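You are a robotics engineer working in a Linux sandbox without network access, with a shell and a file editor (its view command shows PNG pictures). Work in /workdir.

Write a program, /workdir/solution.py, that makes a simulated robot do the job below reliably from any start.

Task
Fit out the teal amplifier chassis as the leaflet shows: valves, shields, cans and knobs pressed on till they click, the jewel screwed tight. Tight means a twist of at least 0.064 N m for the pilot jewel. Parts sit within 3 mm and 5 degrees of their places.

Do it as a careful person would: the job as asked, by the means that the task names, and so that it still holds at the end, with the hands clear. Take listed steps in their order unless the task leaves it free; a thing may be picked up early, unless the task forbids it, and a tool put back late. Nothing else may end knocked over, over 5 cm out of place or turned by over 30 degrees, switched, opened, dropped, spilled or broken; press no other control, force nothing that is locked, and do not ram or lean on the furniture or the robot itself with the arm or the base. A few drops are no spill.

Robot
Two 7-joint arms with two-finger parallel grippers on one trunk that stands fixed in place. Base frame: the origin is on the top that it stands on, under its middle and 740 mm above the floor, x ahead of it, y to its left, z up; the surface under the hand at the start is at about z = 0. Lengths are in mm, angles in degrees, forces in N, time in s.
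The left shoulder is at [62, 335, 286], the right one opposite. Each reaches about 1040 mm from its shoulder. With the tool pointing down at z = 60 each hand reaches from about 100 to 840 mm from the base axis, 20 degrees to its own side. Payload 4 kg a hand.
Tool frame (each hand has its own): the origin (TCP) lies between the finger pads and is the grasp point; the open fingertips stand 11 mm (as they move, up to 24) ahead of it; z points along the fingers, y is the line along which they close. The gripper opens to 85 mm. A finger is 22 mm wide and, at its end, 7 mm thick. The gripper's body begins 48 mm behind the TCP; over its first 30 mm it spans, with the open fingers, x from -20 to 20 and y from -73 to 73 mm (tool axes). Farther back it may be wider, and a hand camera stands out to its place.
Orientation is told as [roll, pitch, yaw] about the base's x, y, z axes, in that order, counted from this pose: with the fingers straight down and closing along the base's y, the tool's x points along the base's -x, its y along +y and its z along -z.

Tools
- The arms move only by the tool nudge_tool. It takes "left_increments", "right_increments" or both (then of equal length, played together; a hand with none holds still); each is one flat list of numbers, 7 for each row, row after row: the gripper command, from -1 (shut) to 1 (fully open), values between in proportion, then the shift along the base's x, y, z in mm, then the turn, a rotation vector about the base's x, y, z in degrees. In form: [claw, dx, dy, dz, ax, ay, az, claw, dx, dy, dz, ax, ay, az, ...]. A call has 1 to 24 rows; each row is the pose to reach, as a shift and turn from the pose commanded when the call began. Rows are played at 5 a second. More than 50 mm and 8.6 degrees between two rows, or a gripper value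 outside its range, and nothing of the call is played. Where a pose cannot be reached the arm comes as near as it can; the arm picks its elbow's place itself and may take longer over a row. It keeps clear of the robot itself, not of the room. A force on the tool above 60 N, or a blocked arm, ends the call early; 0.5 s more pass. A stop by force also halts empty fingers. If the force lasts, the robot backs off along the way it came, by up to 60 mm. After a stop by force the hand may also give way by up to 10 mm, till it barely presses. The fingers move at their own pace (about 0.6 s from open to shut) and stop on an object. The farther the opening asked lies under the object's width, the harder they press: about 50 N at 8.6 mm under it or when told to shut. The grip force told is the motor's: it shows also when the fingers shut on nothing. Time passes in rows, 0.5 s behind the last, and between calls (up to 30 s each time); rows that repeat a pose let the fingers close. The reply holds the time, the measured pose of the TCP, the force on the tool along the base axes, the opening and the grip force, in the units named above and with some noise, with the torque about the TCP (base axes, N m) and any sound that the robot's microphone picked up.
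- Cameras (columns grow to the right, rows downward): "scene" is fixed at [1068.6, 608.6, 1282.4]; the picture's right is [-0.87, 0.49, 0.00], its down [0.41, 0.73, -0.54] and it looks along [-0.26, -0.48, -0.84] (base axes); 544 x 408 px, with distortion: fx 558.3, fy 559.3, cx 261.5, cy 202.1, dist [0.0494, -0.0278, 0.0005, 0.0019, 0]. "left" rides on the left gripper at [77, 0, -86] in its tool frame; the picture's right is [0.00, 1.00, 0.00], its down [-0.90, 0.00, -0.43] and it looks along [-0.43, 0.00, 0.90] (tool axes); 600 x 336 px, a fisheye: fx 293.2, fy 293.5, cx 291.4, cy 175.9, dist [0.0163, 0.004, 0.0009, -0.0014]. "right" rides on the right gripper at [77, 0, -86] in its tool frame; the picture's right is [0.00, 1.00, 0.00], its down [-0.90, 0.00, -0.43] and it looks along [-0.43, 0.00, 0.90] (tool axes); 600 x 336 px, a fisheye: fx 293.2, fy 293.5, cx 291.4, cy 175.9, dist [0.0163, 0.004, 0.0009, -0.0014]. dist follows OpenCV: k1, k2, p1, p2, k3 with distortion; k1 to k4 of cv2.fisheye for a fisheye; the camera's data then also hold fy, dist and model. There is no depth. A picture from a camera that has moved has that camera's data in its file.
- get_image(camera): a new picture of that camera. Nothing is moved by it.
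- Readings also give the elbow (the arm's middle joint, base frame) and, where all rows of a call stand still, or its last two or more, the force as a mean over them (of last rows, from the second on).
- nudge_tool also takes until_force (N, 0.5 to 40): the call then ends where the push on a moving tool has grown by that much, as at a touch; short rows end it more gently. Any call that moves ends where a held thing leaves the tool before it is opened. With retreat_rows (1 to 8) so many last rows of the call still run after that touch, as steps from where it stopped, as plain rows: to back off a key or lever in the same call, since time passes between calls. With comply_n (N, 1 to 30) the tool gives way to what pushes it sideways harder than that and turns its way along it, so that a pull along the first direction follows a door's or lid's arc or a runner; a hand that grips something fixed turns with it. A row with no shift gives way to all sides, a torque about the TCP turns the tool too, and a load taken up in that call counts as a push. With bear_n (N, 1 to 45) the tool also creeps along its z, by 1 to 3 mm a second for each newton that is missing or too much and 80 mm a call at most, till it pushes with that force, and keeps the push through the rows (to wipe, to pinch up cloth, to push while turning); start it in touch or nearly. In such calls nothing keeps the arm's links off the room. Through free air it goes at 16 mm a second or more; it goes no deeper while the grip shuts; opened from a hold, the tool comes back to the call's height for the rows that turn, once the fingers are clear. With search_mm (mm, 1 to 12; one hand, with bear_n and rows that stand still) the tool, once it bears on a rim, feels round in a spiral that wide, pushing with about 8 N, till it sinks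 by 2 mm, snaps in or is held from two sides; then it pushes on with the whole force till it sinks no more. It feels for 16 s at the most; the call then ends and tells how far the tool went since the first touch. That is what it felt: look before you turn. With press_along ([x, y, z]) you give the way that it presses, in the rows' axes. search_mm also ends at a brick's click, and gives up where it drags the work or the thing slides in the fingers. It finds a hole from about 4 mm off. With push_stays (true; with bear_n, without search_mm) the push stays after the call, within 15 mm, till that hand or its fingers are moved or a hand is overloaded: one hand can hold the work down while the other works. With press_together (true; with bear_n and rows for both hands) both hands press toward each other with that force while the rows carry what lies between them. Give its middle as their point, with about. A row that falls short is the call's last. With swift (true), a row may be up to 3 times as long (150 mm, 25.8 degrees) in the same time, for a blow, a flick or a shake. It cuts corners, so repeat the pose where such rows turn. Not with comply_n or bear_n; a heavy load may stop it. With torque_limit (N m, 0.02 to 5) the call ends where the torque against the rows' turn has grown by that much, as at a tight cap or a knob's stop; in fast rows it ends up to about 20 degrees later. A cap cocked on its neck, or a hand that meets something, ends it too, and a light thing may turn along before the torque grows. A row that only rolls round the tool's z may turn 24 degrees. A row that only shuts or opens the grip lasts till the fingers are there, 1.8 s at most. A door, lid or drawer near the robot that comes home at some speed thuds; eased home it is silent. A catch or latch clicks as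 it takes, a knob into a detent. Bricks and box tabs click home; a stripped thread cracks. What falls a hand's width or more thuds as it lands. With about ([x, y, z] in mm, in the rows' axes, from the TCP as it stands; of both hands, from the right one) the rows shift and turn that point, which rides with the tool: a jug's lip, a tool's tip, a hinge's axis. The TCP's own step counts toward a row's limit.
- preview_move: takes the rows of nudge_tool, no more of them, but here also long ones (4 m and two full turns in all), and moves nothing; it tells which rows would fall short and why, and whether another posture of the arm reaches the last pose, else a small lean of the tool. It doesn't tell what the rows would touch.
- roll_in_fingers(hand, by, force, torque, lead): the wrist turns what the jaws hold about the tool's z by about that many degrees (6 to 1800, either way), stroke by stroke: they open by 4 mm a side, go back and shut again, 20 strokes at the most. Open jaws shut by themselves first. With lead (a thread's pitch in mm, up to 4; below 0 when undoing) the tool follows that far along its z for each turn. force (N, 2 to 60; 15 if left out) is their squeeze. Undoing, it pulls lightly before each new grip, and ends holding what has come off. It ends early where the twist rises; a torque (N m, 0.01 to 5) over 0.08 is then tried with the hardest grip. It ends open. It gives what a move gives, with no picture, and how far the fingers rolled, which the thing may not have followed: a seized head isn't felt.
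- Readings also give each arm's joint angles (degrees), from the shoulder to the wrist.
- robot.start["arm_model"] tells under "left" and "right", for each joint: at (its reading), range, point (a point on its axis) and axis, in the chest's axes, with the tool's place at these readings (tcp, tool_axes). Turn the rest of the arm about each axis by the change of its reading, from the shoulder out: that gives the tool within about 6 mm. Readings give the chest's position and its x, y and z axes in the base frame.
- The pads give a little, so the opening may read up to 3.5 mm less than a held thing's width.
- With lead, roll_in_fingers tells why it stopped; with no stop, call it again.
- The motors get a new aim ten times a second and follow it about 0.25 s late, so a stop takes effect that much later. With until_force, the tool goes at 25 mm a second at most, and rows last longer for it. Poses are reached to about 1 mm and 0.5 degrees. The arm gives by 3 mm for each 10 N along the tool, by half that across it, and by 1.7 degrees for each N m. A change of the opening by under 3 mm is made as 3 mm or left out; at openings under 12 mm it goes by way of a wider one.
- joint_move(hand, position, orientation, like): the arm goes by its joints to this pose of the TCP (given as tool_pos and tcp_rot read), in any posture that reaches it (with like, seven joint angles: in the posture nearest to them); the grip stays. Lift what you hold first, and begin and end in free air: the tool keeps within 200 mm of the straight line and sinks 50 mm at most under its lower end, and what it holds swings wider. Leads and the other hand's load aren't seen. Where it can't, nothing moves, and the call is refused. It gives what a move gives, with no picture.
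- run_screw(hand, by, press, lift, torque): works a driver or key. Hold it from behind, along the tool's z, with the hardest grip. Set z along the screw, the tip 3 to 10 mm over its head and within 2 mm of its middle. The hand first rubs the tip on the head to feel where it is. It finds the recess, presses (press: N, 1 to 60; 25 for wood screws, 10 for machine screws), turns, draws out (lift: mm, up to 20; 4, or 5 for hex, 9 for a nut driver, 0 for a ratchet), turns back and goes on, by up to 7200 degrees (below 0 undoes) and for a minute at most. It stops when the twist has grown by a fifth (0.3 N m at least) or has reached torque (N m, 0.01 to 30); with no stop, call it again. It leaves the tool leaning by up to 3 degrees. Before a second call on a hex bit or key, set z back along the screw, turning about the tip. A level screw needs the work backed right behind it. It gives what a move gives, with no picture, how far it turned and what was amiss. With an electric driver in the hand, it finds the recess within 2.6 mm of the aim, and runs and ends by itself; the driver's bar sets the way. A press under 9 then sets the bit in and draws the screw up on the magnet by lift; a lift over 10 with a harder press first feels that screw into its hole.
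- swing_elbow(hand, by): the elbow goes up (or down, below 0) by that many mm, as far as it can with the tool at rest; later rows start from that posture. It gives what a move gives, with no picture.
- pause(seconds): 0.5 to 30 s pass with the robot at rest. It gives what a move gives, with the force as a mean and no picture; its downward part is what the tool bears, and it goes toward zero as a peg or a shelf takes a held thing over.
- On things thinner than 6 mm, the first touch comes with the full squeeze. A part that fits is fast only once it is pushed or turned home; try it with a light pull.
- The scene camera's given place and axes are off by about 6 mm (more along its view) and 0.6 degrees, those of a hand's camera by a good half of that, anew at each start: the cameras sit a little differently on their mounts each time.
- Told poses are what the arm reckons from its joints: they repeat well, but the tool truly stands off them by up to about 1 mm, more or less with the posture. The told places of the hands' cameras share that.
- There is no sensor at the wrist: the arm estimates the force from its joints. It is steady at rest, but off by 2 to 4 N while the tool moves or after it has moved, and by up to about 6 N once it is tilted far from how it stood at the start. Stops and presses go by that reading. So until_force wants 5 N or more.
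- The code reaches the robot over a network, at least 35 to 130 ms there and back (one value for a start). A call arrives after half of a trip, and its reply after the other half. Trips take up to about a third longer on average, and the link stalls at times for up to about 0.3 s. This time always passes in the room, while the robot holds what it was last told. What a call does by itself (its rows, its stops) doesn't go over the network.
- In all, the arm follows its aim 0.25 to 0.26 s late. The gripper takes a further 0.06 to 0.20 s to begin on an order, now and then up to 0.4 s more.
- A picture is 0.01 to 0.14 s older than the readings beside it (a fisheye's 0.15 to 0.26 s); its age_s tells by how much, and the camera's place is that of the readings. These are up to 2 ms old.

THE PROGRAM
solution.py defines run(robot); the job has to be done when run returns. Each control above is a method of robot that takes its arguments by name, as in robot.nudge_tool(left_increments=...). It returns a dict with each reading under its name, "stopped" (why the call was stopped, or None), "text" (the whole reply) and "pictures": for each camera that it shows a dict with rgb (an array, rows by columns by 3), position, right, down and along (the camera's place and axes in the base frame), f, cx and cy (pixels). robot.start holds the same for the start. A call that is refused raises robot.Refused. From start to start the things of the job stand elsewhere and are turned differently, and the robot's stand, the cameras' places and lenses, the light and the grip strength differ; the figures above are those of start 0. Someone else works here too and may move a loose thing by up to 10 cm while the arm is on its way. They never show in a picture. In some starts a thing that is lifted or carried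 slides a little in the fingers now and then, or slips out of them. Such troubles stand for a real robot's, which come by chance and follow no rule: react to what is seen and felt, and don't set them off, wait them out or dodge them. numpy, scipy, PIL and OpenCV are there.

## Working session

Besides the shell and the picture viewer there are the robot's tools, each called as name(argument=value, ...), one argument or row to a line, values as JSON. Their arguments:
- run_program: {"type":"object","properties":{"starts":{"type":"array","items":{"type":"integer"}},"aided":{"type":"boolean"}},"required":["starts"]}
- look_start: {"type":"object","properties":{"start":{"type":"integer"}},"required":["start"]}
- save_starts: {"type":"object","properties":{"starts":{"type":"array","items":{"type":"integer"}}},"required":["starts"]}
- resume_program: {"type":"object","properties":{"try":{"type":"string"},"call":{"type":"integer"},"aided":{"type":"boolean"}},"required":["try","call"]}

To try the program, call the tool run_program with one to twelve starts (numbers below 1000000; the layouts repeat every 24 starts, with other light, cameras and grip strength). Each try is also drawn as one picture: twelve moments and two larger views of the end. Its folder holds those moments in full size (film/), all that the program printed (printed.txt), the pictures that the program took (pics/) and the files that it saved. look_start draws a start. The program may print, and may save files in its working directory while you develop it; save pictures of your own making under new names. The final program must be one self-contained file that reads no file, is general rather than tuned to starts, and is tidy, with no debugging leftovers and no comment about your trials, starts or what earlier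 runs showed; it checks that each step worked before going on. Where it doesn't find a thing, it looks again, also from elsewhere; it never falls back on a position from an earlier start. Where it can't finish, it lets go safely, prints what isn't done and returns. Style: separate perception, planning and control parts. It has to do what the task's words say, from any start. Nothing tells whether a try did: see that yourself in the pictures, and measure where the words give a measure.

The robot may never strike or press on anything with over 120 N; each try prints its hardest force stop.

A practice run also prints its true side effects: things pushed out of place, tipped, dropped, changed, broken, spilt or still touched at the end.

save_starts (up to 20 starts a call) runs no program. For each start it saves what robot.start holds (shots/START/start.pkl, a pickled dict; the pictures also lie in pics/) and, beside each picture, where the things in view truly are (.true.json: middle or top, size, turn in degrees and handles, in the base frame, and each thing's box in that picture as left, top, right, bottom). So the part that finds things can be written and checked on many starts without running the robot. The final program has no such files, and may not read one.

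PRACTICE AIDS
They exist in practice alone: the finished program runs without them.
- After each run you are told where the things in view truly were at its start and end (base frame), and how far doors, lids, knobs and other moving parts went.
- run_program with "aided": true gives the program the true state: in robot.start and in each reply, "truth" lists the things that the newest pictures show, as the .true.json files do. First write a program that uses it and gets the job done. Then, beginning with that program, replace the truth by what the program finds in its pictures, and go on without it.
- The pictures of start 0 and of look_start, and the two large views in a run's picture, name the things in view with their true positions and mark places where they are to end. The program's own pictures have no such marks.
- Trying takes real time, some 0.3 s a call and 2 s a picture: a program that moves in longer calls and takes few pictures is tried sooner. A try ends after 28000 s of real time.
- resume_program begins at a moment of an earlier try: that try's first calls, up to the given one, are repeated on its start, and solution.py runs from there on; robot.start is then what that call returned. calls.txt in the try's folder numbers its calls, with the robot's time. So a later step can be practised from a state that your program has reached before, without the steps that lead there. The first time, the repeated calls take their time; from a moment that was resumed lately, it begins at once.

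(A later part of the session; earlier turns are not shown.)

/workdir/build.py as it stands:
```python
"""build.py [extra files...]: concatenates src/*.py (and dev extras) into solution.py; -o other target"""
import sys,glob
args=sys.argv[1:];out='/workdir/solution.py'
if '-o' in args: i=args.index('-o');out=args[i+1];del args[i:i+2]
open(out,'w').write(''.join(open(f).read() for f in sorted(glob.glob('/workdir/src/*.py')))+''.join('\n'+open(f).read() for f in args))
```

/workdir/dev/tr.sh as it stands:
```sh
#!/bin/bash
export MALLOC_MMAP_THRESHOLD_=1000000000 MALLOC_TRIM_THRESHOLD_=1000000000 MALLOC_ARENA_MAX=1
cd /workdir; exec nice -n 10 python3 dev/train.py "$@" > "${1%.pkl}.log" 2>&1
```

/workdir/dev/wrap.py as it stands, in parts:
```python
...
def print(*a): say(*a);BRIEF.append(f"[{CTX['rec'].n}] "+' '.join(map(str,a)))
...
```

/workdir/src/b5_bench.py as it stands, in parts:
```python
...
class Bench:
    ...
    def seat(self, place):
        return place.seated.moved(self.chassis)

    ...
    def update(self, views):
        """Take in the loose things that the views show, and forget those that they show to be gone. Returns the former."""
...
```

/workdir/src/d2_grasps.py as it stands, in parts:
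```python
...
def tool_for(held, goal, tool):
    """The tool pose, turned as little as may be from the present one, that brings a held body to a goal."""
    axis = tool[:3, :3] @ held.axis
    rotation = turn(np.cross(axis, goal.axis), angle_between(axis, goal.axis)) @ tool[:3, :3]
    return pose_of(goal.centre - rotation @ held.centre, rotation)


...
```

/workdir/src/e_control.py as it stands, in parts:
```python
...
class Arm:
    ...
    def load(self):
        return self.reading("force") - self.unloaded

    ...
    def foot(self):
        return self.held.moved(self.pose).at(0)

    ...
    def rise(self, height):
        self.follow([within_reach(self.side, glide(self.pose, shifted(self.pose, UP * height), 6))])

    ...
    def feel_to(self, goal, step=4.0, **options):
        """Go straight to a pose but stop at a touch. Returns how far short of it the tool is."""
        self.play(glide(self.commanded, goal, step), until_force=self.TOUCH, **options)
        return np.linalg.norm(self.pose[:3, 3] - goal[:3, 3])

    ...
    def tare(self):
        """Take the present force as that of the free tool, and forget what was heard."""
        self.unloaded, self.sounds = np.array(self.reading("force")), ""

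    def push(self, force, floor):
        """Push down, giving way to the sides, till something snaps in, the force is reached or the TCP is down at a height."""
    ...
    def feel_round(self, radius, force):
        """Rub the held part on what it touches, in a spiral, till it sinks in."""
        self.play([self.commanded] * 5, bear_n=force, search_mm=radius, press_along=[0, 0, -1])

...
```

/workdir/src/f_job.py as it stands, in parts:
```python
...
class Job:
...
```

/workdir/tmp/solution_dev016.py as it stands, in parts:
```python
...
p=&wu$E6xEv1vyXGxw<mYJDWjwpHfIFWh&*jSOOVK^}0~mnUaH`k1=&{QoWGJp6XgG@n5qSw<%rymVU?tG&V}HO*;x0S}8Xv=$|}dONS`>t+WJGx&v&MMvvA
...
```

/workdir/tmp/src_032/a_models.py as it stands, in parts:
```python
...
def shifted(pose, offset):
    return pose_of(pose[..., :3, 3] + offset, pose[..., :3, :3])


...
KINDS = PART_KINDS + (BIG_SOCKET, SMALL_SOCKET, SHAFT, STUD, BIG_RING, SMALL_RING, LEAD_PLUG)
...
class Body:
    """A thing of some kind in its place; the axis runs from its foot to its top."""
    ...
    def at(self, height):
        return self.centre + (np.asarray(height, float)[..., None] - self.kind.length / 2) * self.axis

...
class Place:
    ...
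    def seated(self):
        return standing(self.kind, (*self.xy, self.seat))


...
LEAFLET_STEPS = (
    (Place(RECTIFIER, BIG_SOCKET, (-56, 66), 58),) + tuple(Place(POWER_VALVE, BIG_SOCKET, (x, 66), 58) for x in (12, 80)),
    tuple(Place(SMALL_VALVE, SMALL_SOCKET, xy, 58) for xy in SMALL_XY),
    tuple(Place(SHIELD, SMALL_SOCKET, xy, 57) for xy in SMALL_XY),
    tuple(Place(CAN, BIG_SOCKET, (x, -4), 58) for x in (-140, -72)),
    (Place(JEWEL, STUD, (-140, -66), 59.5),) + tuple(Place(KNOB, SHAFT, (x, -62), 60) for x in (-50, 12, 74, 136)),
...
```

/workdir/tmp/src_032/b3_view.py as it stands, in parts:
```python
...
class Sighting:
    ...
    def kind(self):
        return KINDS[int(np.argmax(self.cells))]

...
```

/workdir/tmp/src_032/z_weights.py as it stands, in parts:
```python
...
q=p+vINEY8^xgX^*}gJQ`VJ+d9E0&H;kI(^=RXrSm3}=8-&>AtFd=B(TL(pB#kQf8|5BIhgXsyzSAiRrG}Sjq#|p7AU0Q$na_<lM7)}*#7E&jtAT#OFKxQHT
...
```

```bash
cd /workdir; cat dev/x_untangle.py; head -c 600 runs/033_start81/calls.txt; echo; sed -n '679,684p' runs/033_start81/calls.txt | cut -c1-150; for r in runs/033_start*; do grep -H "PICK.*valve shield.*SEAT" $r/trace.txt | cut -c10-200; done; cat tmp/mk1.log tmp/mk2.log
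```

```text
def run(robot):
    R=lambda v:np.round(v).astype(int).tolist()
    arms=[Arm(robot,s) for s in SHOULDERS];arm=[a for a in arms if a.is_tangled][0];arm.opening=0 if arm.reading('width')<24 else arm.reading('width')
    show=lambda *t:print(*t,R(arm.pose[:3,3]),R(arm.reading('joint angles')),round(arm.sag),round(arm.reply['time']),arm.reply['stopped'] or '')
    o=arm.order
    def order(c,**k):
        try: o(c,**k);show(c[:1])
        except Setback as e: print('NO',R(k.get('position',[])),R(k.get('like',[])));raise
    arm.order=order;show('start');arm.untangle()
    arm.follow(plan_route(arm.side,arm.pose,pose_of((600,0,300),turn(UP,100)@TOOL_DOWN),arm.twist,arm.spheres,ABOVE_EVERYTHING))
1 2.5 s swing_elbow
2 7.9 s nudge_tool
3 9.8 s nudge_tool
4 10.8 s nudge_tool
5 12.6 s swing_elbow
6 18.0 s nudge_tool
7 20.0 s nudge_tool
8 20.1 s get_image
9 22.9 s nudge_tool
10 23.0 s get_image
11 25.3 s nudge_tool
12 25.4 s get_image
13 28.0 s nudge_tool
14 28.0 s get_image
15 30.9 s nudge_tool
16 30.9 s get_image
17 33.5 s nudge_tool
18 33.6 s get_image
19 37.1 s nudge_tool
20 37.2 s get_image
21 42.8 s nudge_tool
22 43.8 s nudge_tool
23 43.9 s get_image
24 47.4 s nudge_tool
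25 47.5 s get_image
26 50.2 s nudge_tool
27 50.3 s get_image
28 54.9 s nudge_tool
29 55.0 s get_image
30 60.7 s nu
679 1287.9 s get_image
680 1290.1 s nudge_tool
681 1290.1 s get_image
682 1293.7 s nudge_tool
683 1294.8 s nudge_tool
684 1296.0 s nudge_tool
start72/trace.txt:[380 t784] PICK left valve shield [724.0, 230.0, 43.0] err [-1.4, -0.1, -0.0] tilt 0/0 sure 3.7 lean 15 grip 15 merit 12.4 -> SEAT
start72/trace.txt:[463 t936] PICK left valve shield [635.0, 199.0, 43.0] err [-0.7, 0.4, -0.0] tilt 0/0 sure 3.7 lean 0 grip 0 merit 12.9 -> SEAT
start72/trace.txt:[507 t1014] PICK right valve shield [451.0, -269.0, 25.0] err [0.6, -1.4, 0.5] tilt 90/90 sure 2.2 lean 47 grip 45 merit 4.7 -> SEAT
start73/trace.txt:[417 t867] PICK left valve shield [503.0, 383.0, 13.0] err [-0.5, 0.9, 0.5] tilt 90/90 sure 0.9 lean 45 grip 45 merit 8.9 -> SEAT
start73/trace.txt:[569 t1077] PICK right valve shield [590.0, 64.0, 43.0] err [-0.5, -0.3, -0.0] tilt 0/0 sure 3.7 lean 0 grip 0 merit 13.2 -> SEAT
start73/trace.txt:[630 t1228] PICK right valve shield [559.0, 74.0, 25.0] err [0.1, -0.6, 0.5] tilt 90/90 sure 3.0 lean 30 grip 60 merit 10.2 -> SEAT
start73/trace.txt:[683 t1324] PICK left valve shield [515.0, 214.0, 25.0] err [-1.0, 1.5, 0.5] tilt 90/90 sure 2.7 lean 30 grip 60 merit 6.0 -> SEAT
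start74/trace.txt:[437 t876] PICK left valve shield [547.0, 497.0, 13.0] err [1.3, 1.1, 0.5] tilt 90/90 sure 2.5 lean 30 grip 60 merit 8.1 -> SEAT
start74/trace.txt:[549 t1118] PICK left valve shield [756.0, 256.0, 25.0] err [0.3, 0.9, 0.5] tilt 90/90 sure 2.2 lean 30 grip 60 merit 10.8 -> SEAT
start74/trace.txt:[738 t1408] PICK left valve shield [558.0, -104.0, 26.0] err [1.2, 1.0, 0.5] tilt 90/90 sure 1.8 lean 30 grip 60 merit 13.2 -> SEAT
start75/trace.txt:[433 t838] PICK left valve shield [652.0, 332.0, 25.0] err [-2.0, 0.4, 0.5] tilt 90/90 sure 2.5 lean 30 grip 60 merit 10.8 -> SEAT
start75/trace.txt:[574 t1145] PICK right valve shield [565.0, 173.0, 25.0] err [-0.3, -0.9, 0.5] tilt 90/90 sure 2.8 lean 30 grip 60 merit 11.1 -> SEAT
start75/trace.txt:[635 t1268] PICK right valve shield [746.0, -337.0, 26.0] err [0.1, -1.1, 0.5] tilt 90/89 sure 1.2 lean 30 grip 60 merit 9.0 -> SEAT
start76/trace.txt:[572 t1004] PICK right valve shield [673.0, -400.0, 14.0] err [1.5, 0.1, 0.5] tilt 90/90 sure 1.5 lean 30 grip 60 merit 7.2 -> SEAT
start76/trace.txt:[616 t1087] PICK left valve shield [642.0, 291.0, 25.0] err [0.7, -1.5, 0.5] tilt 90/90 sure 2.0 lean 30 grip 60 merit 10.8 -> SEAT
start76/trace.txt:[668 t1183] PICK right valve shield [539.0, 320.0, 25.0] err [1.6, -0.7, 0.5] tilt 90/90 sure 2.5 lean 30 grip 60 merit 5.2 -> SEAT
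start76/trace.txt:[743 t1344] PICK right valve shield [532.0, 210.0, 25.0] err [1.1, -0.3, 0.5] tilt 90/90 sure 2.6 lean 30 grip 60 merit 10.4 -> SEAT
start77/trace.txt:[451 t946] PICK left valve shield [775.0, -65.0, 25.0] err [-1.6, -1.6, 0.5] tilt 90/90 sure 1.8 lean 30 grip 60 merit 9.7 -> SEAT
start77/trace.txt:[630 t1194] PICK left valve shield [775.0, 10.0, 25.0] err [-1.3, -0.9, 0.5] tilt 90/90 sure 2.0 lean 30 grip 60 merit 9.1 -> SEAT
start77/trace.txt:[777 t1486] PICK left valve shield [777.0, 119.0, 25.0] err [-1.2, -1.2, 0.5] tilt 90/90 sure 1.7 lean 30 grip 60 merit 10.1 -> SEAT
start77/trace.txt:[825 t1564] PICK left valve shield [526.0, 218.0, 25.0] err [-0.6, 0.1, 0.5] tilt 90/90 sure 1.4 lean 33 grip 60 merit 4.8 -> SEAT
start78/trace.txt:[341 t654] PICK right valve shield [581.0, 296.0, 25.0] err [-0.7, -1.3, 0.5] tilt 90/90 sure 2.8 lean 30 grip 60 merit 9.7 -> SEAT
start78/trace.txt:[398 t777] PICK left valve shield [774.0, 352.0, 26.0] err [-1.9, 1.1, 0.5] tilt 90/90 sure 2.4 lean 60 grip 30 merit 10.2 -> SEAT
start78/trace.txt:[487 t930] PICK left valve shield [777.0, -18.0, 25.0] err [-1.9, 1.3, 0.5] tilt 90/90 sure 1.5 lean 30 grip 60 merit 10.8 -> SEAT
start79/trace.txt:[417 t798] PICK left valve shield [668.0, 361.0, 43.0] err [-0.1, 0.9, -0.0] tilt 0/0 sure 3.8 lean 0 grip 0 merit 12.9 -> SEAT
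start79/trace.txt:[504 t958] PICK left valve shield [669.0, 364.0, 25.0] err [-1.6, 0.9, 0.5] tilt 90/90 sure 2.3 lean 60 grip 30 merit 10.2 -> SEAT
start79/trace.txt:[575 t1097] PICK left valve shield [773.0, -148.0, 43.0] err [-1.2, 0.9, -0.0] tilt 0/0 sure 3.5 lean 30 grip 30 merit 11.6 -> SEAT
start80/trace.txt:[474 t842] PICK left valve shield [568.0, 345.0, 25.0] err [0.6, 2.3, 0.5] tilt 90/90 sure 2.4 lean 45 grip 45 merit 6.4 -> SEAT
start80/trace.txt:[545 t980] PICK left valve shield [746.0, 269.0, 25.0] err [0.4, 2.1, 0.5] tilt 90/90 sure 2.4 lean 60 grip 30 merit 9.8 -> SEAT
start80/trace.txt:[598 t1083] PICK right valve shield [698.0, -258.0, 25.0] err [-2.1, -2.0, 0.5] tilt 90/90 sure 2.3 lean 60 grip 30 merit 7.9 -> SEAT
start81/trace.txt:[431 t831] PICK right valve shield [749.0, -168.0, 25.0] err [-1.5, -1.9, 0.5] tilt 90/90 sure 0.4 lean 30 grip 60 merit 9.2 -> SEAT
start81/trace.txt:[531 t978] PICK right valve shield [656.0, 178.0, 43.0] err [-1.7, -2.2, -0.0] tilt 0/0 sure 3.6 lean 30 grip 30 merit 11.4 -> SEAT
start81/trace.txt:[556 t1030] PICK right valve shield [658.0, 178.0, 43.0] err [-1.3, -1.9, -0.0] tilt 0/0 sure 3.6 lean 30 grip 30 merit 11.8 -> SEAT
start81/trace.txt:[610 t1150] PICK right valve shield [686.0, 218.0, 25.0] err [-1.9, -2.4, 0.5] tilt 90/90 sure 0.9 lean 60 grip 30 merit 10.7 -> SEAT
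start81/trace.txt:[668 t1266] PICK right valve shield [746.0, 209.0, 25.0] err [-2.1, -2.2, 0.5] tilt 90/90 sure 2.1 lean 45 grip 45 merit 9.2 -> SEAT
start81/trace.txt:[1101 t2204] PICK left valve shield [678.0, 164.0, 43.0] err [-0.8, -1.7, 0.0] tilt 0/0 sure 3.5 lean 30 grip 30 merit 14.0 -> SEAT
start82/trace.txt:[408 t793] PICK right valve shield [757.0, -329.0, 14.0] err [-2.6, 2.5, 0.5] tilt 90/90 sure 2.3 lean 45 grip 45 merit 8.2 -> SEAT
start82/trace.txt:[498 t925] PICK right valve shield [529.0, 283.0, 25.0] err [-0.2, 0.6, 0.5] tilt 90/90 sure 3.0 lean 30 grip 60 merit 6.8 -> SEAT
start82/trace.txt:[524 t976] PICK right valve shield [618.0, -146.0, 43.0] err [-3.4, 2.9, -0.0] tilt 0/0 sure 3.7 lean 15 grip 15 merit 13.1 -> SEAT
start82/trace.txt:[577 t1060] PICK left valve shield [679.0, 279.0, 25.0] err [1.0, 1.5, 0.5] tilt 90/90 sure 1.2 lean 30 grip 60 merit 10.8 -> SEAT
start83/trace.txt:[439 t816] PICK right valve shield [765.0, -262.0, 25.0] err [-0.9, -1.0, 0.5] tilt 90/90 sure 1.9 lean 30 grip 60 merit 10.4 -> SEAT
start83/trace.txt:[504 t913] PICK left valve shield [642.0, 341.0, 25.0] err [-0.2, 0.6, 0.5] tilt 90/90 sure 1.4 lean 45 grip 45 merit 8.9 -> SEAT
start83/trace.txt:[632 t1115] PICK left valve shield [684.0, 281.0, 25.0] err [-0.8, 0.5, 0.5] tilt 90/90 sure 2.1 lean 30 grip 60 merit 10.8 -> SEAT
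033_start72 181 174 held 39 with unsure 1 cal [25, 28] 0.31
033_start73 181 171 held 40 with unsure 0 cal [28, 24] 0.41
033_start74 267 240 held 36 with unsure 1 cal [35, 23] 0.22
033_start78 183 173 held 40 with unsure 1 cal [18, 21] 0.19
033_start79 192 181 held 41 with unsure 0 cal [19, 20] 0.36
033_start80 183 170 held 36 with unsure 26 cal [15, 23] 0.33
```

```bash
cd /workdir; grep -n "refit" runs/033_start77/trace.txt | sed -n 13,14p; grep -A5 "^\[549" runs/033_start74/trace.txt | cut -c1-100; cat > dev/x_spiral.py <<'EOF'
import pickle,os,glob
def _state(robot):
    run,n=open('/workdir/tmp/moment.txt').read().split()[:2] if 0 else (glob.glob('/workdir/runs/033_start'+os.getcwd().split('start')[-1].split('_')[0])[0],0)
    D=pickle.load(open(run+'/log.pkl','rb'));e=min((e for e in D['log'] if 'pic' in e),key=lambda e:abs(e['r']['time']-robot.start['time']))
    prev=[q for q in D['log'] if 'pic' not in q and q['n']<e['n']][-1]['r'];robot.start.update({k:v for k,v in {**D['start'],**prev}.items() if k not in robot.start})
    J=Job(robot);b=J.bench;b.chassis,b.board,b.scenery=e['chassis'],e['board'],e['scenery'];BY={k.name:k for k in KINDS}
    b.loose=[Body(BY[k],*q) for k,*q in e['loose']];b.fitted=[p for k,xy in e['fitted'] for st in LEAFLET_STEPS for p in st if p.kind.name==k and p.xy==xy]
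    arm=J.arms[e['side']];arm.camera.mount=e['mount'];arm.held=Body(BY[e['held'][0]],*e['held'][1:3]);arm.opening=0
    place=min((p for st in LEAFLET_STEPS for p in st if p.kind is arm.held.kind),key=lambda p:np.linalg.norm(b.seat(p).centre[:2]-arm.foot[:2]))
    return J,arm,place
def run(robot):
    R=lambda v,n=1:np.round(np.asarray(v,float),n).tolist()
    J,arm,place=_state(robot);seat=J.bench.seat(place);seated=tool_for(arm.held,seat,arm.pose);arm.tare()
    def tr():
        T=[t for t in arm.reply['truth'] if t['name'] in('valve shield','small valve') and np.linalg.norm(t['centre'][:2]-seat.centre[:2])<15]
        return [(t['name'][0],R(t['centre']-seat.centre,0),t['tilt']) for t in T]
    for off in OFFS:
        arm.sounds='';arm.feel_to(shifted(seated,(*off,place.rim+4)),keep_aim=True);a=R(arm.foot-seat.at(0));l=R(arm.load,0)
        arm.push(6,seated[2,3]-5);t=arm.reply['time'];b=R(arm.foot-seat.at(0));arm.feel_round(RAD,BEAR)
        print(off,a,l,b,'->',R(arm.foot-seat.at(0)),R(arm.load,0),round(arm.reply['time']-t),arm.sounds,tr(),(arm.reply['stopped'] or '')[:90])
        if 'snap' in arm.sounds: break
        arm.rise(20);print('    ',R(arm.load,0),arm.sounds,tr())
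OFFS=[(0,0),(1.5,0),(-1.5,0),(0,1.5),(0,-1.5),(2,2),(-2,-2),(2,-2),(-2,2)];RAD=4;BEAR=9
EOF
python3 build.py dev/x_spiral.py
```

```text
55:[461 t968]   refit True [2.1, 0.7] -88.1
57:[463 t970]   refit True [-0.2, 0.6] -88.2
[549 t1118] PICK left valve shield [756.0, 256.0, 25.0] err [0.3, 0.9, 0.5] tilt 90/90 sure 2.2 lean
[560 t1140]   held err [0.5, 0.6, -0.9] tilt 0/0 | seen foot moved [-0.1, -0.0, -0.1] 0 ev 61
[560 t1140]   refit True [-0.5, 0.2] 178.5
[562 t1142]   held err [-0.2, 0.7, -0.6] tilt 0/0 | seen foot moved [0.3, 0.0, 0.2] 0 ev 59
[562 t1142]   refit True [-0.6, -0.6] 178.1
[610 t1197]   pushes 8 [124.1,2.4,64.7]@16/5 [123.9,1.2,64.7]@15/4 [123.8,2.3,64.5]@16/4 [124.4,2.1,
```

resume_program(
  try="033_start77",
  call=463,
  aided=true,
)

```text
start 77: the program crashed; ended at 970 s after 0 calls; force stops 0; side effects: va shield2 is still touched; picture: runs/034_start77/film.png
truly, at the start (base frame, mm): valve amplifier chassis middle [602.0, -9.0, 62.0], turned -88.0 degrees; small valve middle [713.0, 413.0, 10.0], turned -98.0 degrees; small valve middle [642.0, 407.0, 10.0], turned 101.0 degrees; small valve middle [519.0, 380.0, 22.0], turned -120.0 degrees; valve shield middle [526.0, 218.0, 25.0], turned -111.0 degrees; valve shield middle [721.0, 252.0, 25.0], turned -116.0 degrees; valve shield middle [446.0, -377.0, 13.0], turned 72.0 degrees; power valve middle [367.0, -232.0, 18.0], turned 145.0 degrees; power valve middle [525.0, 270.0, 60.0], turned -90.0 degrees; rectifier valve middle [540.0, -390.0, 23.0], turned -120.0 degrees; capacitor can middle [568.0, -309.0, 28.0], turned 135.0 degrees; capacitor can middle [736.0, -304.0, 28.0], turned 141.0 degrees; control knob middle [715.0, -398.0, 10.0],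 turned 6.0 degrees; control knob middle [819.0, -335.0, 10.0], turned 174.0 degrees; control knob middle [565.0, 339.0, 22.0], turned -43.0 degrees; control knob middle [749.0, 319.0, 22.0], turned -126.0 degrees
truly, at the end (base frame, mm): valve amplifier chassis middle [602.0, -9.0, 62.0], turned -88.0 degrees; small valve middle [606.0, -71.0, 86.0], turned 150.0 degrees; small valve middle [608.0, -133.0, 86.0], turned -153.0 degrees; small valve middle [604.0, -9.0, 86.0], turned -139.0 degrees; valve shield middle [527.0, 218.0, 25.0], turned -111.0 degrees; valve shield middle [721.0, 252.0, 25.0], turned -116.0 degrees; valve shield middle [604.0, -9.0, 153.0], turned -168.0 degrees; power valve middle [671.0, -87.0, 105.0], turned -131.0 degrees; power valve middle [668.0, -19.0, 105.0], turned 175.0 degrees; rectifier valve middle [666.0, 49.0, 98.0], turned 158.0 degrees; capacitor can middle [567.0, -308.0, 28.0], turned 140.0 degrees; capacitor can middle [736.0, -304.0, 28.0], turned 141.0 degrees; control knob middle [715.0, -398.0, 10.0], turned 6.0 degrees; control knob middle [819.0, -335.0, 10.0], turned 174.0 degrees; control knob middle [565.0, 339.0, 22.0], turned -43.0 degrees; control knob middle [749.0, 319.0, 22.0], turned -126.0 degrees
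Traceback (most recent call last):
  File "solution.py", line 2528, in run
    J,arm,place=_state(robot);seat=J.bench.seat(place);seated=tool_for(arm.held,seat,arm.pose);arm.tare()
                ~~~~~~^^^^^^^
  File "solution.py", line 2519, in _state
    D=pickle.load(open(run+'/log.pkl','rb'));e=min((e for e in D['log'] if 'pic' in e),key=lambda e:abs(e['r']['time']-robot.start['time']))
                                               ~~~^^^^^^^^^^^^^^^^^^^^^^^^^^^^^^^^^^^^^^^^^^^^^^^^^^^^^^^^^^^^^^^^^^^^^^^^^^^^^^^^^^^^^^^^^^
  File "solution.py", line 2519, in <lambda>
    D=pickle.load(open(run+'/log.pkl','rb'));e=min((e for e in D['log'] if 'pic' in e),key=lambda e:abs(e['r']['time']-robot.start['time']))
                                                                                                        ~~~~~~^^^^^^^^
KeyError: 'time'
```

resume_program(
  try="033_start81",
  call=442,
  aided=true,
)

```text
start 81: the program crashed; ended at 854 s after 0 calls; force stops 0; side effects: va shield2 is still touched; picture: runs/035_start81/film.png
truly, at the start (base frame, mm): valve amplifier chassis middle [696.0, 21.0, 62.0], turned 1.0 degrees; small valve middle [656.0, 284.0, 22.0], turned 42.0 degrees; small valve middle [623.0, 461.0, 10.0], turned 69.0 degrees; small valve middle [760.0, 355.0, 22.0], turned 99.0 degrees; valve shield middle [674.0, 335.0, 25.0], turned -131.0 degrees; valve shield middle [677.0, 467.0, 18.0], turned 155.0 degrees; valve shield middle [658.0, -243.0, 25.0], turned -95.0 degrees; power valve middle [682.0, -146.0, 30.0], turned -172.0 degrees; power valve middle [547.0, 455.0, 26.0], turned 43.0 degrees; rectifier valve middle [649.0, -349.0, 21.0], turned -31.0 degrees; capacitor can middle [749.0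, -359.0, 16.0], turned -72.0 degrees; capacitor can middle [624.0, -176.0, 28.0], turned -41.0 degrees; control knob middle [504.0, -207.0, 12.0], turned -94.0 degrees; control knob middle [843.0, -155.0, 22.0], turned 134.0 degrees; control knob middle [758.0, 413.0, 22.0], turned -148.0 degrees; control knob middle [612.0, 305.0, 22.0], turned 170.0 degrees
truly, at the end (base frame, mm): valve amplifier chassis middle [696.0, 21.0, 62.0], turned 1.0 degrees; small valve middle [820.0, 26.0, 86.0], turned -140.0 degrees; small valve middle [696.0, 23.0, 86.0], turned -136.0 degrees; small valve middle [758.0, 24.0, 86.0], turned -139.0 degrees; valve shield middle [675.0, 335.0, 25.0], turned -131.0 degrees; valve shield middle [678.0, 467.0, 18.0], turned 156.0 degrees; valve shield middle [819.0, 26.0, 154.0], turned -123.0 degrees; power valve middle [775.0, 89.0, 105.0], turned 176.0 degrees; power valve middle [707.0, 87.0, 105.0], turned 20.0 degrees; rectifier valve middle [639.0, 85.0, 98.0], turned 68.0 degrees; capacitor can middle [749.0, -359.0, 16.0], turned -72.0 degrees; capacitor can middle [625.0, -176.0, 28.0], turned -49.0 degrees; control knob middle [504.0, -207.0, 12.0], turned -94.0 degrees; control knob middle [843.0, -155.0, 22.0], turned 134.0 degrees; control knob middle [758.0, 413.0, 22.0], turned -148.0 degrees; control knob middle [612.0, 305.0, 22.0], turned 170.0 degrees
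Traceback (most recent call last):
  File "solution.py", line 2528, in run
    J,arm,place=_state(robot);seat=J.bench.seat(place);seated=tool_for(arm.held,seat,arm.pose);arm.tare()
                ~~~~~~^^^^^^^
  File "solution.py", line 2519, in _state
    D=pickle.load(open(run+'/log.pkl','rb'));e=min((e for e in D['log'] if 'pic' in e),key=lambda e:abs(e['r']['time']-robot.start['time']))
                                               ~~~^^^^^^^^^^^^^^^^^^^^^^^^^^^^^^^^^^^^^^^^^^^^^^^^^^^^^^^^^^^^^^^^^^^^^^^^^^^^^^^^^^^^^^^^^^
  File "solution.py", line 2519, in <lambda>
    D=pickle.load(open(run+'/log.pkl','rb'));e=min((e for e in D['log'] if 'pic' in e),key=lambda e:abs(e['r']['time']-robot.start['time']))
                                                                                                        ~~~~~~^^^^^^^^
KeyError: 'time'
```

resume_program(
  try="033_start74",
  call=562,
  aided=true,
)

```text
start 74: the program crashed; ended at 1143 s after 0 calls; force stops 0; side effects: va shield0 is still touched; picture: runs/036_start74/film.png
truly, at the start (base frame, mm): valve amplifier chassis middle [687.0, 79.0, 62.0], turned 178.0 degrees; small valve middle [542.0, 397.0, 22.0], turned 145.0 degrees; small valve middle [675.0, 452.0, 10.0], turned -96.0 degrees; small valve middle [604.0, 260.0, 22.0], turned 40.0 degrees; valve shield middle [795.0, 428.0, 25.0], turned 83.0 degrees; valve shield middle [546.0, 496.0, 13.0], turned 145.0 degrees; valve shield middle [500.0, -288.0, 13.0], turned -147.0 degrees; power valve middle [755.0, -368.0, 18.0], turned -91.0 degrees; power valve middle [553.0, 263.0, 30.0], turned -29.0 degrees; rectifier valve middle [474.0, -108.0, 16.0], turned -37.0 degrees; capacitor can middle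 [807.0, -254.0, 28.0], turned 139.0 degrees; capacitor can middle [643.0, -235.0, 28.0], turned 109.0 degrees; control knob middle [543.0, -345.0, 12.0], turned -172.0 degrees; control knob middle [798.0, -133.0, 22.0], turned 47.0 degrees; control knob middle [670.0, 299.0, 22.0], turned 74.0 degrees; control knob middle [676.0, 350.0, 22.0], turned -77.0 degrees
truly, at the end (base frame, mm): valve amplifier chassis middle [688.0, 79.0, 62.0], turned 178.0 degrees; small valve middle [626.0, 78.0, 86.0], turned 86.0 degrees; small valve middle [563.0, 80.0, 87.0], turned 87.0 degrees; valve shield middle [565.0, 80.0, 155.0], turned 57.0 degrees; valve shield middle [687.0, 77.0, 88.0], turned 87.0 degrees; valve shield middle [500.0, -288.0, 13.0], turned -147.0 degrees; power valve middle [606.0, 15.0, 105.0], turned -124.0 degrees; power valve middle [674.0, 13.0, 105.0], turned -141.0 degrees; rectifier valve middle [742.0, 11.0, 98.0], turned -65.0 degrees; capacitor can middle [807.0, -255.0, 28.0], turned 139.0 degrees; capacitor can middle [643.0, -235.0, 28.0], turned 105.0 degrees; control knob middle [543.0, -345.0, 12.0], turned -172.0 degrees; control knob middle [798.0, -133.0, 22.0], turned 47.0 degrees; control knob middle [671.0, 299.0, 22.0], turned 74.0 degrees; control knob middle [676.0, 350.0, 22.0], turned -77.0 degrees; pilot jewel middle [679.0, -142.0, 23.0], turned 155.0 degrees
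Traceback (most recent call last):
  File "solution.py", line 2528, in run
    J,arm,place=_state(robot);seat=J.bench.seat(place);seated=tool_for(arm.held,seat,arm.pose);arm.tare()
                ~~~~~~^^^^^^^
  File "solution.py", line 2519, in _state
    D=pickle.load(open(run+'/log.pkl','rb'));e=min((e for e in D['log'] if 'pic' in e),key=lambda e:abs(e['r']['time']-robot.start['time']))
                                               ~~~^^^^^^^^^^^^^^^^^^^^^^^^^^^^^^^^^^^^^^^^^^^^^^^^^^^^^^^^^^^^^^^^^^^^^^^^^^^^^^^^^^^^^^^^^^
  File "solution.py", line 2519, in <lambda>
    D=pickle.load(open(run+'/log.pkl','rb'));e=min((e for e in D['log'] if 'pic' in e),key=lambda e:abs(e['r']['time']-robot.start['time']))
                                                                                                        ~~~~~~^^^^^^^^
KeyError: 'time'
```

```bash
cd /workdir; python3 - <<'EOF'
s=open('dev/x_spiral.py').read()
a=s.index("    run,n=open");b=s.index("    prev=")
s=s[:a]+"""    k=int(os.getcwd().split('start')[-1].split('_')[0]);D=pickle.load(open(f'/workdir/runs/033_start{k}/log.pkl','rb'));e=D['log'][{77:463,81:442,74:562}[k]-1]
"""+s[b:]
open('dev/x_spiral.py','w').write(s)
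EOF
python3 build.py dev/x_spiral.py; mkdir -p tmp/start77; cd tmp/start77; python3 - <<'EOF'
import runpy,pickle
g=runpy.run_path('/workdir/solution.py');D=pickle.load(open('/workdir/runs/033_start77/log.pkl','rb'))
class R:
    class Refused(Exception): pass
    start=dict(D['log'][462]['r'])
    def nudge_tool(s,**k): return D['log'][465]['r']
    swing_elbow=nudge_tool
print(R.start.keys());g['run'](R())
EOF
cat /workdir/tmp/mk1.log /workdir/tmp/mk2.log | wc -l
```

```text
dict_keys(['stopped', 'text', 'taken', 'truth'])
(0, 0) [0.8, 0.1, 8.5] [-3.0, 1.0, 9.0] [0.8, 0.1, 8.5] -> [0.8, 0.1, 8.5] [-3.0, 1.0, 9.0] 0  [('s', [1.0, 1.0, -2.0], 0), ('v', [3.0, 2.0, 8.0], 0)] 
     [-3.0, 1.0, 9.0]  [('s', [1.0, 1.0, -2.0], 0), ('v', [3.0, 2.0, 8.0], 0)]
(1.5, 0) [0.8, 0.1, 8.5] [-3.0, 1.0, 9.0] [0.8, 0.1, 8.5] -> [0.8, 0.1, 8.5] [-3.0, 1.0, 9.0] 0  [('s', [1.0, 1.0, -2.0], 0), ('v', [3.0, 2.0, 8.0], 0)] 
     [-3.0, 1.0, 9.0]  [('s', [1.0, 1.0, -2.0], 0), ('v', [3.0, 2.0, 8.0], 0)]
(-1.5, 0) [0.8, 0.1, 8.5] [-3.0, 1.0, 9.0] [0.8, 0.1, 8.5] -> [0.8, 0.1, 8.5] [-3.0, 1.0, 9.0] 0  [('s', [1.0, 1.0, -2.0], 0), ('v', [3.0, 2.0, 8.0], 0)] 
     [-3.0, 1.0, 9.0]  [('s', [1.0, 1.0, -2.0], 0), ('v', [3.0, 2.0, 8.0], 0)]
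(0, 1.5) [0.8, 0.1, 8.5] [-3.0, 1.0, 9.0] [0.8, 0.1, 8.5] -> [0.8, 0.1, 8.5] [-3.0, 1.0, 9.0] 0  [('s', [1.0, 1.0, -2.0], 0), ('v', [3.0, 2.0, 8.0], 0)] 
     [-3.0, 1.0, 9.0]  [('s', [1.0, 1.0, -2.0], 0), ('v', [3.0, 2.0, 8.0], 0)]
(0, -1.5) [0.8, 0.1, 8.5] [-3.0, 1.0, 9.0] [0.8, 0.1, 8.5] -> [0.8, 0.1, 8.5] [-3.0, 1.0, 9.0] 0  [('s', [1.0, 1.0, -2.0], 0), ('v', [3.0, 2.0, 8.0], 0)] 
     [-3.0, 1.0, 9.0]  [('s', [1.0, 1.0, -2.0], 0), ('v', [3.0, 2.0, 8.0], 0)]
(2, 2) [0.8, 0.1, 8.5] [-3.0, 1.0, 9.0] [0.8, 0.1, 8.5] -> [0.8, 0.1, 8.5] [-3.0, 1.0, 9.0] 0  [('s', [1.0, 1.0, -2.0], 0), ('v', [3.0, 2.0, 8.0], 0)] 
     [-3.0, 1.0, 9.0]  [('s', [1.0, 1.0, -2.0], 0), ('v', [3.0, 2.0, 8.0], 0)]
(-2, -2) [0.8, 0.1, 8.5] [-3.0, 1.0, 9.0] [0.8, 0.1, 8.5] -> [0.8, 0.1, 8.5] [-3.0, 1.0, 9.0] 0  [('s', [1.0, 1.0, -2.0], 0), ('v', [3.0, 2.0, 8.0], 0)] 
     [-3.0, 1.0, 9.0]  [('s', [1.0, 1.0, -2.0], 0), ('v', [3.0, 2.0, 8.0], 0)]
(2, -2) [0.8, 0.1, 8.5] [-3.0, 1.0, 9.0] [0.8, 0.1, 8.5] -> [0.8, 0.1, 8.5] [-3.0, 1.0, 9.0] 0  [('s', [1.0, 1.0, -2.0], 0), ('v', [3.0, 2.0, 8.0], 0)] 
     [-3.0, 1.0, 9.0]  [('s', [1.0, 1.0, -2.0], 0), ('v', [3.0, 2.0, 8.0], 0)]
(-2, 2) [0.8, 0.1, 8.5] [-3.0, 1.0, 9.0] [0.8, 0.1, 8.5] -> [0.8, 0.1, 8.5] [-3.0, 1.0, 9.0] 0  [('s', [1.0, 1.0, -2.0], 0), ('v', [3.0, 2.0, 8.0], 0)] 
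     [-3.0, 1.0, 9.0]  [('s', [1.0, 1.0, -2.0], 0), ('v', [3.0, 2.0, 8.0], 0)]
12
```

```bash
cd /workdir; du -sh data; free -m; nohup dev/tr.sh nets/n7.pkl 24000 nets/n6.pkl 0.010 2 0.15 > /dev/null 2>&1 &
```

```text
871M	data
               total        used        free      shared  buff/cache   available
Mem:            3984         406        3370          13         463        3578
Swap:              0           0           0
```

resume_program(
  try="033_start74",
  call=562,
  aided=true,
)

```text
start 74: the program ran to its end; ended at 1275 s after 58 calls; force stops 0; side effects: va shield0 is still touched; picture: runs/037_start74/film.png
truly, at the start (base frame, mm): valve amplifier chassis middle [687.0, 79.0, 62.0], turned 178.0 degrees; small valve middle [542.0, 397.0, 22.0], turned 145.0 degrees; small valve middle [675.0, 452.0, 10.0], turned -96.0 degrees; small valve middle [604.0, 260.0, 22.0], turned 40.0 degrees; valve shield middle [795.0, 428.0, 25.0], turned 83.0 degrees; valve shield middle [546.0, 496.0, 13.0], turned 145.0 degrees; valve shield middle [500.0, -288.0, 13.0], turned -147.0 degrees; power valve middle [755.0, -368.0, 18.0], turned -91.0 degrees; power valve middle [553.0, 263.0, 30.0], turned -29.0 degrees; rectifier valve middle [474.0, -108.0, 16.0], turned -37.0 degrees; capacitor can middle [807.0, -254.0, 28.0], turned 139.0 degrees; capacitor can middle [643.0, -235.0, 28.0], turned 109.0 degrees; control knob middle [543.0, -345.0, 12.0], turned -172.0 degrees; control knob middle [798.0, -133.0, 22.0], turned 47.0 degrees; control knob middle [670.0, 299.0, 22.0], turned 74.0 degrees; control knob middle [676.0, 350.0, 22.0], turned -77.0 degrees
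truly, at the end (base frame, mm): valve amplifier chassis middle [688.0, 79.0, 62.0], turned 178.0 degrees; small valve middle [626.0, 78.0, 86.0], turned 86.0 degrees; small valve middle [563.0, 78.0, 92.0], turned 109.0 degrees; valve shield middle [563.0, 78.0, 109.0], turned 58.0 degrees; valve shield middle [688.0, 77.0, 88.0], turned 87.0 degrees; valve shield middle [500.0, -288.0, 13.0], turned -147.0 degrees; power valve middle [606.0, 15.0, 105.0], turned -124.0 degrees; power valve middle [674.0, 13.0, 105.0], turned -141.0 degrees; rectifier valve middle [742.0, 11.0, 98.0], turned -65.0 degrees; capacitor can middle [808.0, -255.0, 28.0], turned 139.0 degrees; capacitor can middle [643.0, -235.0, 28.0], turned 102.0 degrees; control knob middle [543.0, -345.0, 12.0], turned -172.0 degrees; control knob middle [799.0, -133.0, 22.0], turned 47.0 degrees; control knob middle [671.0, 299.0, 22.0], turned 74.0 degrees; control knob middle [676.0, 350.0, 22.0], turned -77.0 degrees; pilot jewel middle [680.0, -142.0, 23.0], turned 155.0 degrees
 [('s', [-1.0, 0.0, -1.0], 1), ('v', [-2.0, -1.0, 1.0], 2)] stopped in row 5 (left hand): it sank and bears again, or is held from two sides; the comm
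     [0.0, 0.0, -0.0]  [('s', [-1.0, 0.0, -1.0], 1), ('v', [-2.0, -1.0, 21.0], 2)]
(-1.5, 0) [-0.8, -0.4, 11.7] [0.0, 0.0, 1.0] [-1.1, -0.4, 7.4] -> [-1.4, 0.2, 0.9] [0.0, 0.0, 3.0] 4  [('s', [-1.0, 0.0, -1.0], 1), ('v', [-2.0, 0.0, 1.0], 2)] stopped in row 5 (left hand): it sank and bears again, or is held from two sides; the comm
     [-0.0, -1.0, 0.0]  [('s', [-1.0, 0.0, -1.0], 1), ('v', [-2.0, -1.0, 21.0], 2)]
(0, 1.5) [-0.2, 1.7, 11.5] [-1.0, -1.0, 1.0] [-0.1, 1.3, 7.4] -> [-1.3, 0.1, 0.8] [1.0, 0.0, 2.0] 6  [('s', [-1.0, -1.0, -1.0], 1), ('v', [-2.0, -1.0, 1.0], 2)] stopped in row 5 (left hand): it sank and bears again, or is held from two sides; the comm
     [0.0, -1.0, 0.0]  [('s', [-1.0, -1.0, -1.0], 1), ('v', [-2.0, -1.0, 21.0], 2)]
(0, -1.5) [-0.2, -1.3, 11.8] [-0.0, -0.0, 0.0] [-0.4, -1.3, 7.3] -> [-1.1, 1.2, 0.7] [-0.0, -0.0, 2.0] 7  [('s', [-1.0, 0.0, -1.0], 1), ('v', [-1.0, 1.0, 1.0], 1)] stopped in row 5 (left hand): it sank and bears again, or is held from two sides; the comm
     [-1.0, -1.0, 0.0]  [('s', [-1.0, 0.0, -1.0], 1), ('v', [-2.0, 1.0, 21.0], 1)]
(2, 2) [0.5, 1.0, 11.6] [-3.0, -1.0, 2.0] [0.6, 1.1, 7.3] -> [-0.5, 1.0, 0.8] [0.0, -0.0, 2.0] 10  [('s', [-2.0, 1.0, -1.0], 3), ('v', [-2.0, 0.0, 1.0], 2)] stopped in row 5 (left hand): it sank and bears again, or is held from two sides; the comm
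     [0.0, -1.0, 0.0]  [('s', [-2.0, 1.0, -1.0], 3), ('v', [-2.0, 0.0, 21.0], 2)]
(-2, -2) [-1.2, -0.2, 11.8] [-1.0, 2.0, 1.0] [-1.3, -0.4, 7.4] -> [-3.4, -2.4, 6.3] [10.0, -7.0, 7.0] 17  [('s', [-3.0, -3.0, 0.0], 7), ('v', [-4.0, -3.0, 7.0], 3)] 
     [1.0, -2.0, 0.0] heard: pop [('s', [-9.0, 1.0, 5.0], 1), ('v', [-11.0, 1.0, 21.0], 3)]
(2, -2) [2.5, -2.4, 11.5] [-1.0, -0.0, 1.0] [2.6, -2.3, 7.3] -> [-1.0, -0.2, 0.3] [-0.0, 0.0, 2.0] 7  [('s', [-1.0, -1.0, 4.0], 4), ('v', [-1.0, -1.0, 1.0], 1)] stopped in row 5 (left hand): it sank and bears again, or is held from two sides; the comm
     [-0.0, -0.0, 0.0]  [('s', [-1.0, 0.0, 4.0], 4), ('v', [-1.0, 0.0, 21.0], 1)]
(-2, 2) [-2.9, 1.6, 11.7] [-0.0, -1.0, 1.0] [-2.4, 1.7, 7.0] -> [-1.0, -0.7, 0.3] [-1.0, 2.0, 4.0] 5  [('s', [-2.0, -2.0, 4.0], 9), ('v', [-2.0, -2.0, 2.0], 4)] stopped in row 5 (left hand): it sank and bears again, or is held from two sides; the comm
     [-0.0, 0.0, 0.0]  [('s', [-2.0, -2.0, 4.0], 8), ('v', [-2.0, -2.0, 21.0], 4)]
```

```bash
cd /workdir; cut -c1-170 runs/037_start74/printed.txt | head -4
```

```text
(0, 0) [0.3, 0.5, 12.3] [-0.0, -0.0, 0.0] [0.4, 0.3, 7.4] -> [-0.6, 1.7, 1.4] [-0.0, -1.0, 2.0] 6  [('s', [-1.0, 0.0, -1.0], 1), ('v', [-1.0, 1.0, 2.0], 3)] stopped in ro
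     [-0.0, -1.0, 0.0]  [('s', [-1.0, 0.0, -1.0], 1), ('v', [-1.0, 2.0, 21.0], 3)]
(1.5, 0) [0.4, 0.9, 11.5] [-2.0, 0.0, 1.0] [0.4, 0.7, 8.2] -> [-1.3, -0.0, 1.0] [1.0, 1.0, 2.0] 10  [('s', [-1.0, 0.0, -1.0], 1), ('v', [-2.0, -1.0, 1.0], 2)] stopped in 
     [0.0, 0.0, -0.0]  [('s', [-1.0, 0.0, -1.0], 1), ('v', [-2.0, -1.0, 21.0], 2)]
```

resume_program(
  try="033_start77",
  call=463,
  aided=true,
)

```text
start 77: the program ran to its end; ended at 1079 s after 56 calls; force stops 0; side effects: va shield2 is still touched; picture: runs/038_start77/film.png
truly, at the start (base frame, mm): valve amplifier chassis middle [602.0, -9.0, 62.0], turned -88.0 degrees; small valve middle [713.0, 413.0, 10.0], turned -98.0 degrees; small valve middle [642.0, 407.0, 10.0], turned 101.0 degrees; small valve middle [519.0, 380.0, 22.0], turned -120.0 degrees; valve shield middle [526.0, 218.0, 25.0], turned -111.0 degrees; valve shield middle [721.0, 252.0, 25.0], turned -116.0 degrees; valve shield middle [446.0, -377.0, 13.0], turned 72.0 degrees; power valve middle [367.0, -232.0, 18.0], turned 145.0 degrees; power valve middle [525.0, 270.0, 60.0], turned -90.0 degrees; rectifier valve middle [540.0, -390.0, 23.0], turned -120.0 degrees; capacitor can middle [568.0, -309.0, 28.0], turned 135.0 degrees; capacitor can middle [736.0, -304.0, 28.0], turned 141.0 degrees; control knob middle [715.0, -398.0, 10.0], turned 6.0 degrees; control knob middle [819.0, -335.0, 10.0], turned 174.0 degrees; control knob middle [565.0, 339.0, 22.0], turned -43.0 degrees; control knob middle [749.0, 319.0, 22.0], turned -126.0 degrees
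truly, at the end (base frame, mm): valve amplifier chassis middle [602.0, -9.0, 62.0], turned -88.0 degrees; small valve middle [606.0, -71.0, 86.0], turned 150.0 degrees; small valve middle [608.0, -133.0, 86.0], turned -153.0 degrees; small valve middle [604.0, -9.0, 86.0], turned -138.0 degrees; valve shield middle [527.0, 218.0, 25.0], turned -111.0 degrees; valve shield middle [721.0, 252.0, 25.0], turned -116.0 degrees; valve shield middle [604.0, -10.0, 109.0], turned -168.0 degrees; power valve middle [671.0, -87.0, 105.0], turned -131.0 degrees; power valve middle [669.0, -19.0, 105.0], turned 175.0 degrees; rectifier valve middle [667.0, 49.0, 98.0], turned 158.0 degrees; capacitor can middle [568.0, -308.0, 28.0], turned 140.0 degrees; capacitor can middle [736.0, -304.0, 28.0], turned 141.0 degrees; control knob middle [715.0, -398.0, 10.0], turned 6.0 degrees; control knob middle [819.0, -335.0, 10.0], turned 174.0 degrees; control knob middle [565.0, 339.0, 22.0], turned -43.0 degrees; control knob middle [749.0, 319.0, 22.0], turned -126.0 degrees
, 2.0], 4)] stopped in row 5 (left hand): it sank and bears again, or is held from two sides; the comm
     [-1.0, 0.0, 1.0]  [('s', [1.0, 1.0, -2.0], 1), ('v', [-0.0, -0.0, 21.0], 4)]
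(-1.5, 0) [-0.9, -0.2, 11.8] [-2.0, -1.0, 0.0] [-0.8, -0.2, 8.3] -> [-0.4, -0.9, 1.8] [-2.0, -1.0, 1.0] 3  [('s', [1.0, 1.0, -2.0], 1), ('v', [1.0, 1.0, 1.0], 1)] stopped in row 5 (left hand): it sank and bears again, or is held from two sides; the comm
     [-1.0, 0.0, 1.0]  [('s', [1.0, 1.0, -2.0], 1), ('v', [1.0, 1.0, 21.0], 1)]
(0, 1.5) [-0.0, 0.2, 11.9] [-2.0, -1.0, 2.0] [-0.0, 0.3, 8.3] -> [-0.3, -0.6, 1.9] [-2.0, 0.0, 3.0] 6  [('s', [1.0, 1.0, -2.0], 0), ('v', [1.0, -0.0, 1.0], 3)] stopped in row 5 (left hand): it sank and bears again, or is held from two sides; the comm
     [-2.0, 1.0, 1.0]  [('s', [1.0, 1.0, -2.0], 0), ('v', [1.0, -0.0, 21.0], 2)]
(0, -1.5) [-0.8, -1.8, 12.3] [-2.0, 0.0, 1.0] [-0.4, -2.2, 7.8] -> [0.2, -0.4, 1.6] [-2.0, 0.0, 2.0] 4  [('s', [1.0, 1.0, -2.0], 0), ('v', [2.0, 2.0, 1.0], 1)] stopped in row 5 (left hand): it sank and bears again, or is held from two sides; the comm
     [-2.0, 1.0, 0.0]  [('s', [1.0, 1.0, -2.0], 0), ('v', [2.0, 1.0, 21.0], 1)]
(2, 2) [1.3, 0.6, 12.5] [-1.0, -2.0, 1.0] [1.2, 0.6, 7.9] -> [0.2, 0.1, 1.3] [-1.0, 0.0, 2.0] 6  [('s', [2.0, 1.0, -2.0], 1), ('v', [1.0, 1.0, 1.0], 1)] stopped in row 5 (left hand): it sank and bears again, or is held from two sides; the comm
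     [-1.0, -1.0, 0.0]  [('s', [2.0, 1.0, -2.0], 1), ('v', [1.0, 1.0, 21.0], 1)]
(-2, -2) [-1.3, -1.5, 11.7] [0.0, 2.0, 1.0] [-1.1, -1.6, 7.9] -> [-0.7, -0.5, 1.2] [-0.0, 1.0, 2.0] 8  [('s', [1.0, 1.0, -2.0], 1), ('v', [1.0, 2.0, 1.0], 1)] stopped in row 5 (left hand): it sank and bears again, or is held from two sides; the comm
     [-1.0, 1.0, 0.0]  [('s', [1.0, 1.0, -2.0], 1), ('v', [1.0, 2.0, 21.0], 1)]
(2, -2) [0.8, -1.6, 11.2] [-3.0, 1.0, -0.0] [0.7, -1.6, 7.7] -> [0.4, -0.5, 1.3] [-3.0, -1.0, 3.0] 7  [('s', [1.0, 1.0, -2.0], 0), ('v', [1.0, 2.0, 1.0], 2)] stopped in row 5 (left hand): it sank and bears again, or is held from two sides; the comm
     [-1.0, -0.0, -0.0]  [('s', [1.0, 1.0, -2.0], 0), ('v', [1.0, 2.0, 21.0], 2)]
(-2, 2) [-1.2, 1.1, 12.1] [2.0, -4.0, 1.0] [-1.2, 1.1, 7.7] -> [-1.1, -0.6, 1.3] [-2.0, -1.0, 2.0] 6  [('s', [1.0, 1.0, -2.0], 1), ('v', [-0.0, 1.0, 1.0], 2)] stopped in row 5 (left hand): it sank and bears again, or is held from two sides; the comm
     [-1.0, -0.0, 1.0]  [('s', [1.0, 1.0, -2.0], 1), ('v', [1.0, -0.0, 21.0], 2)]
```

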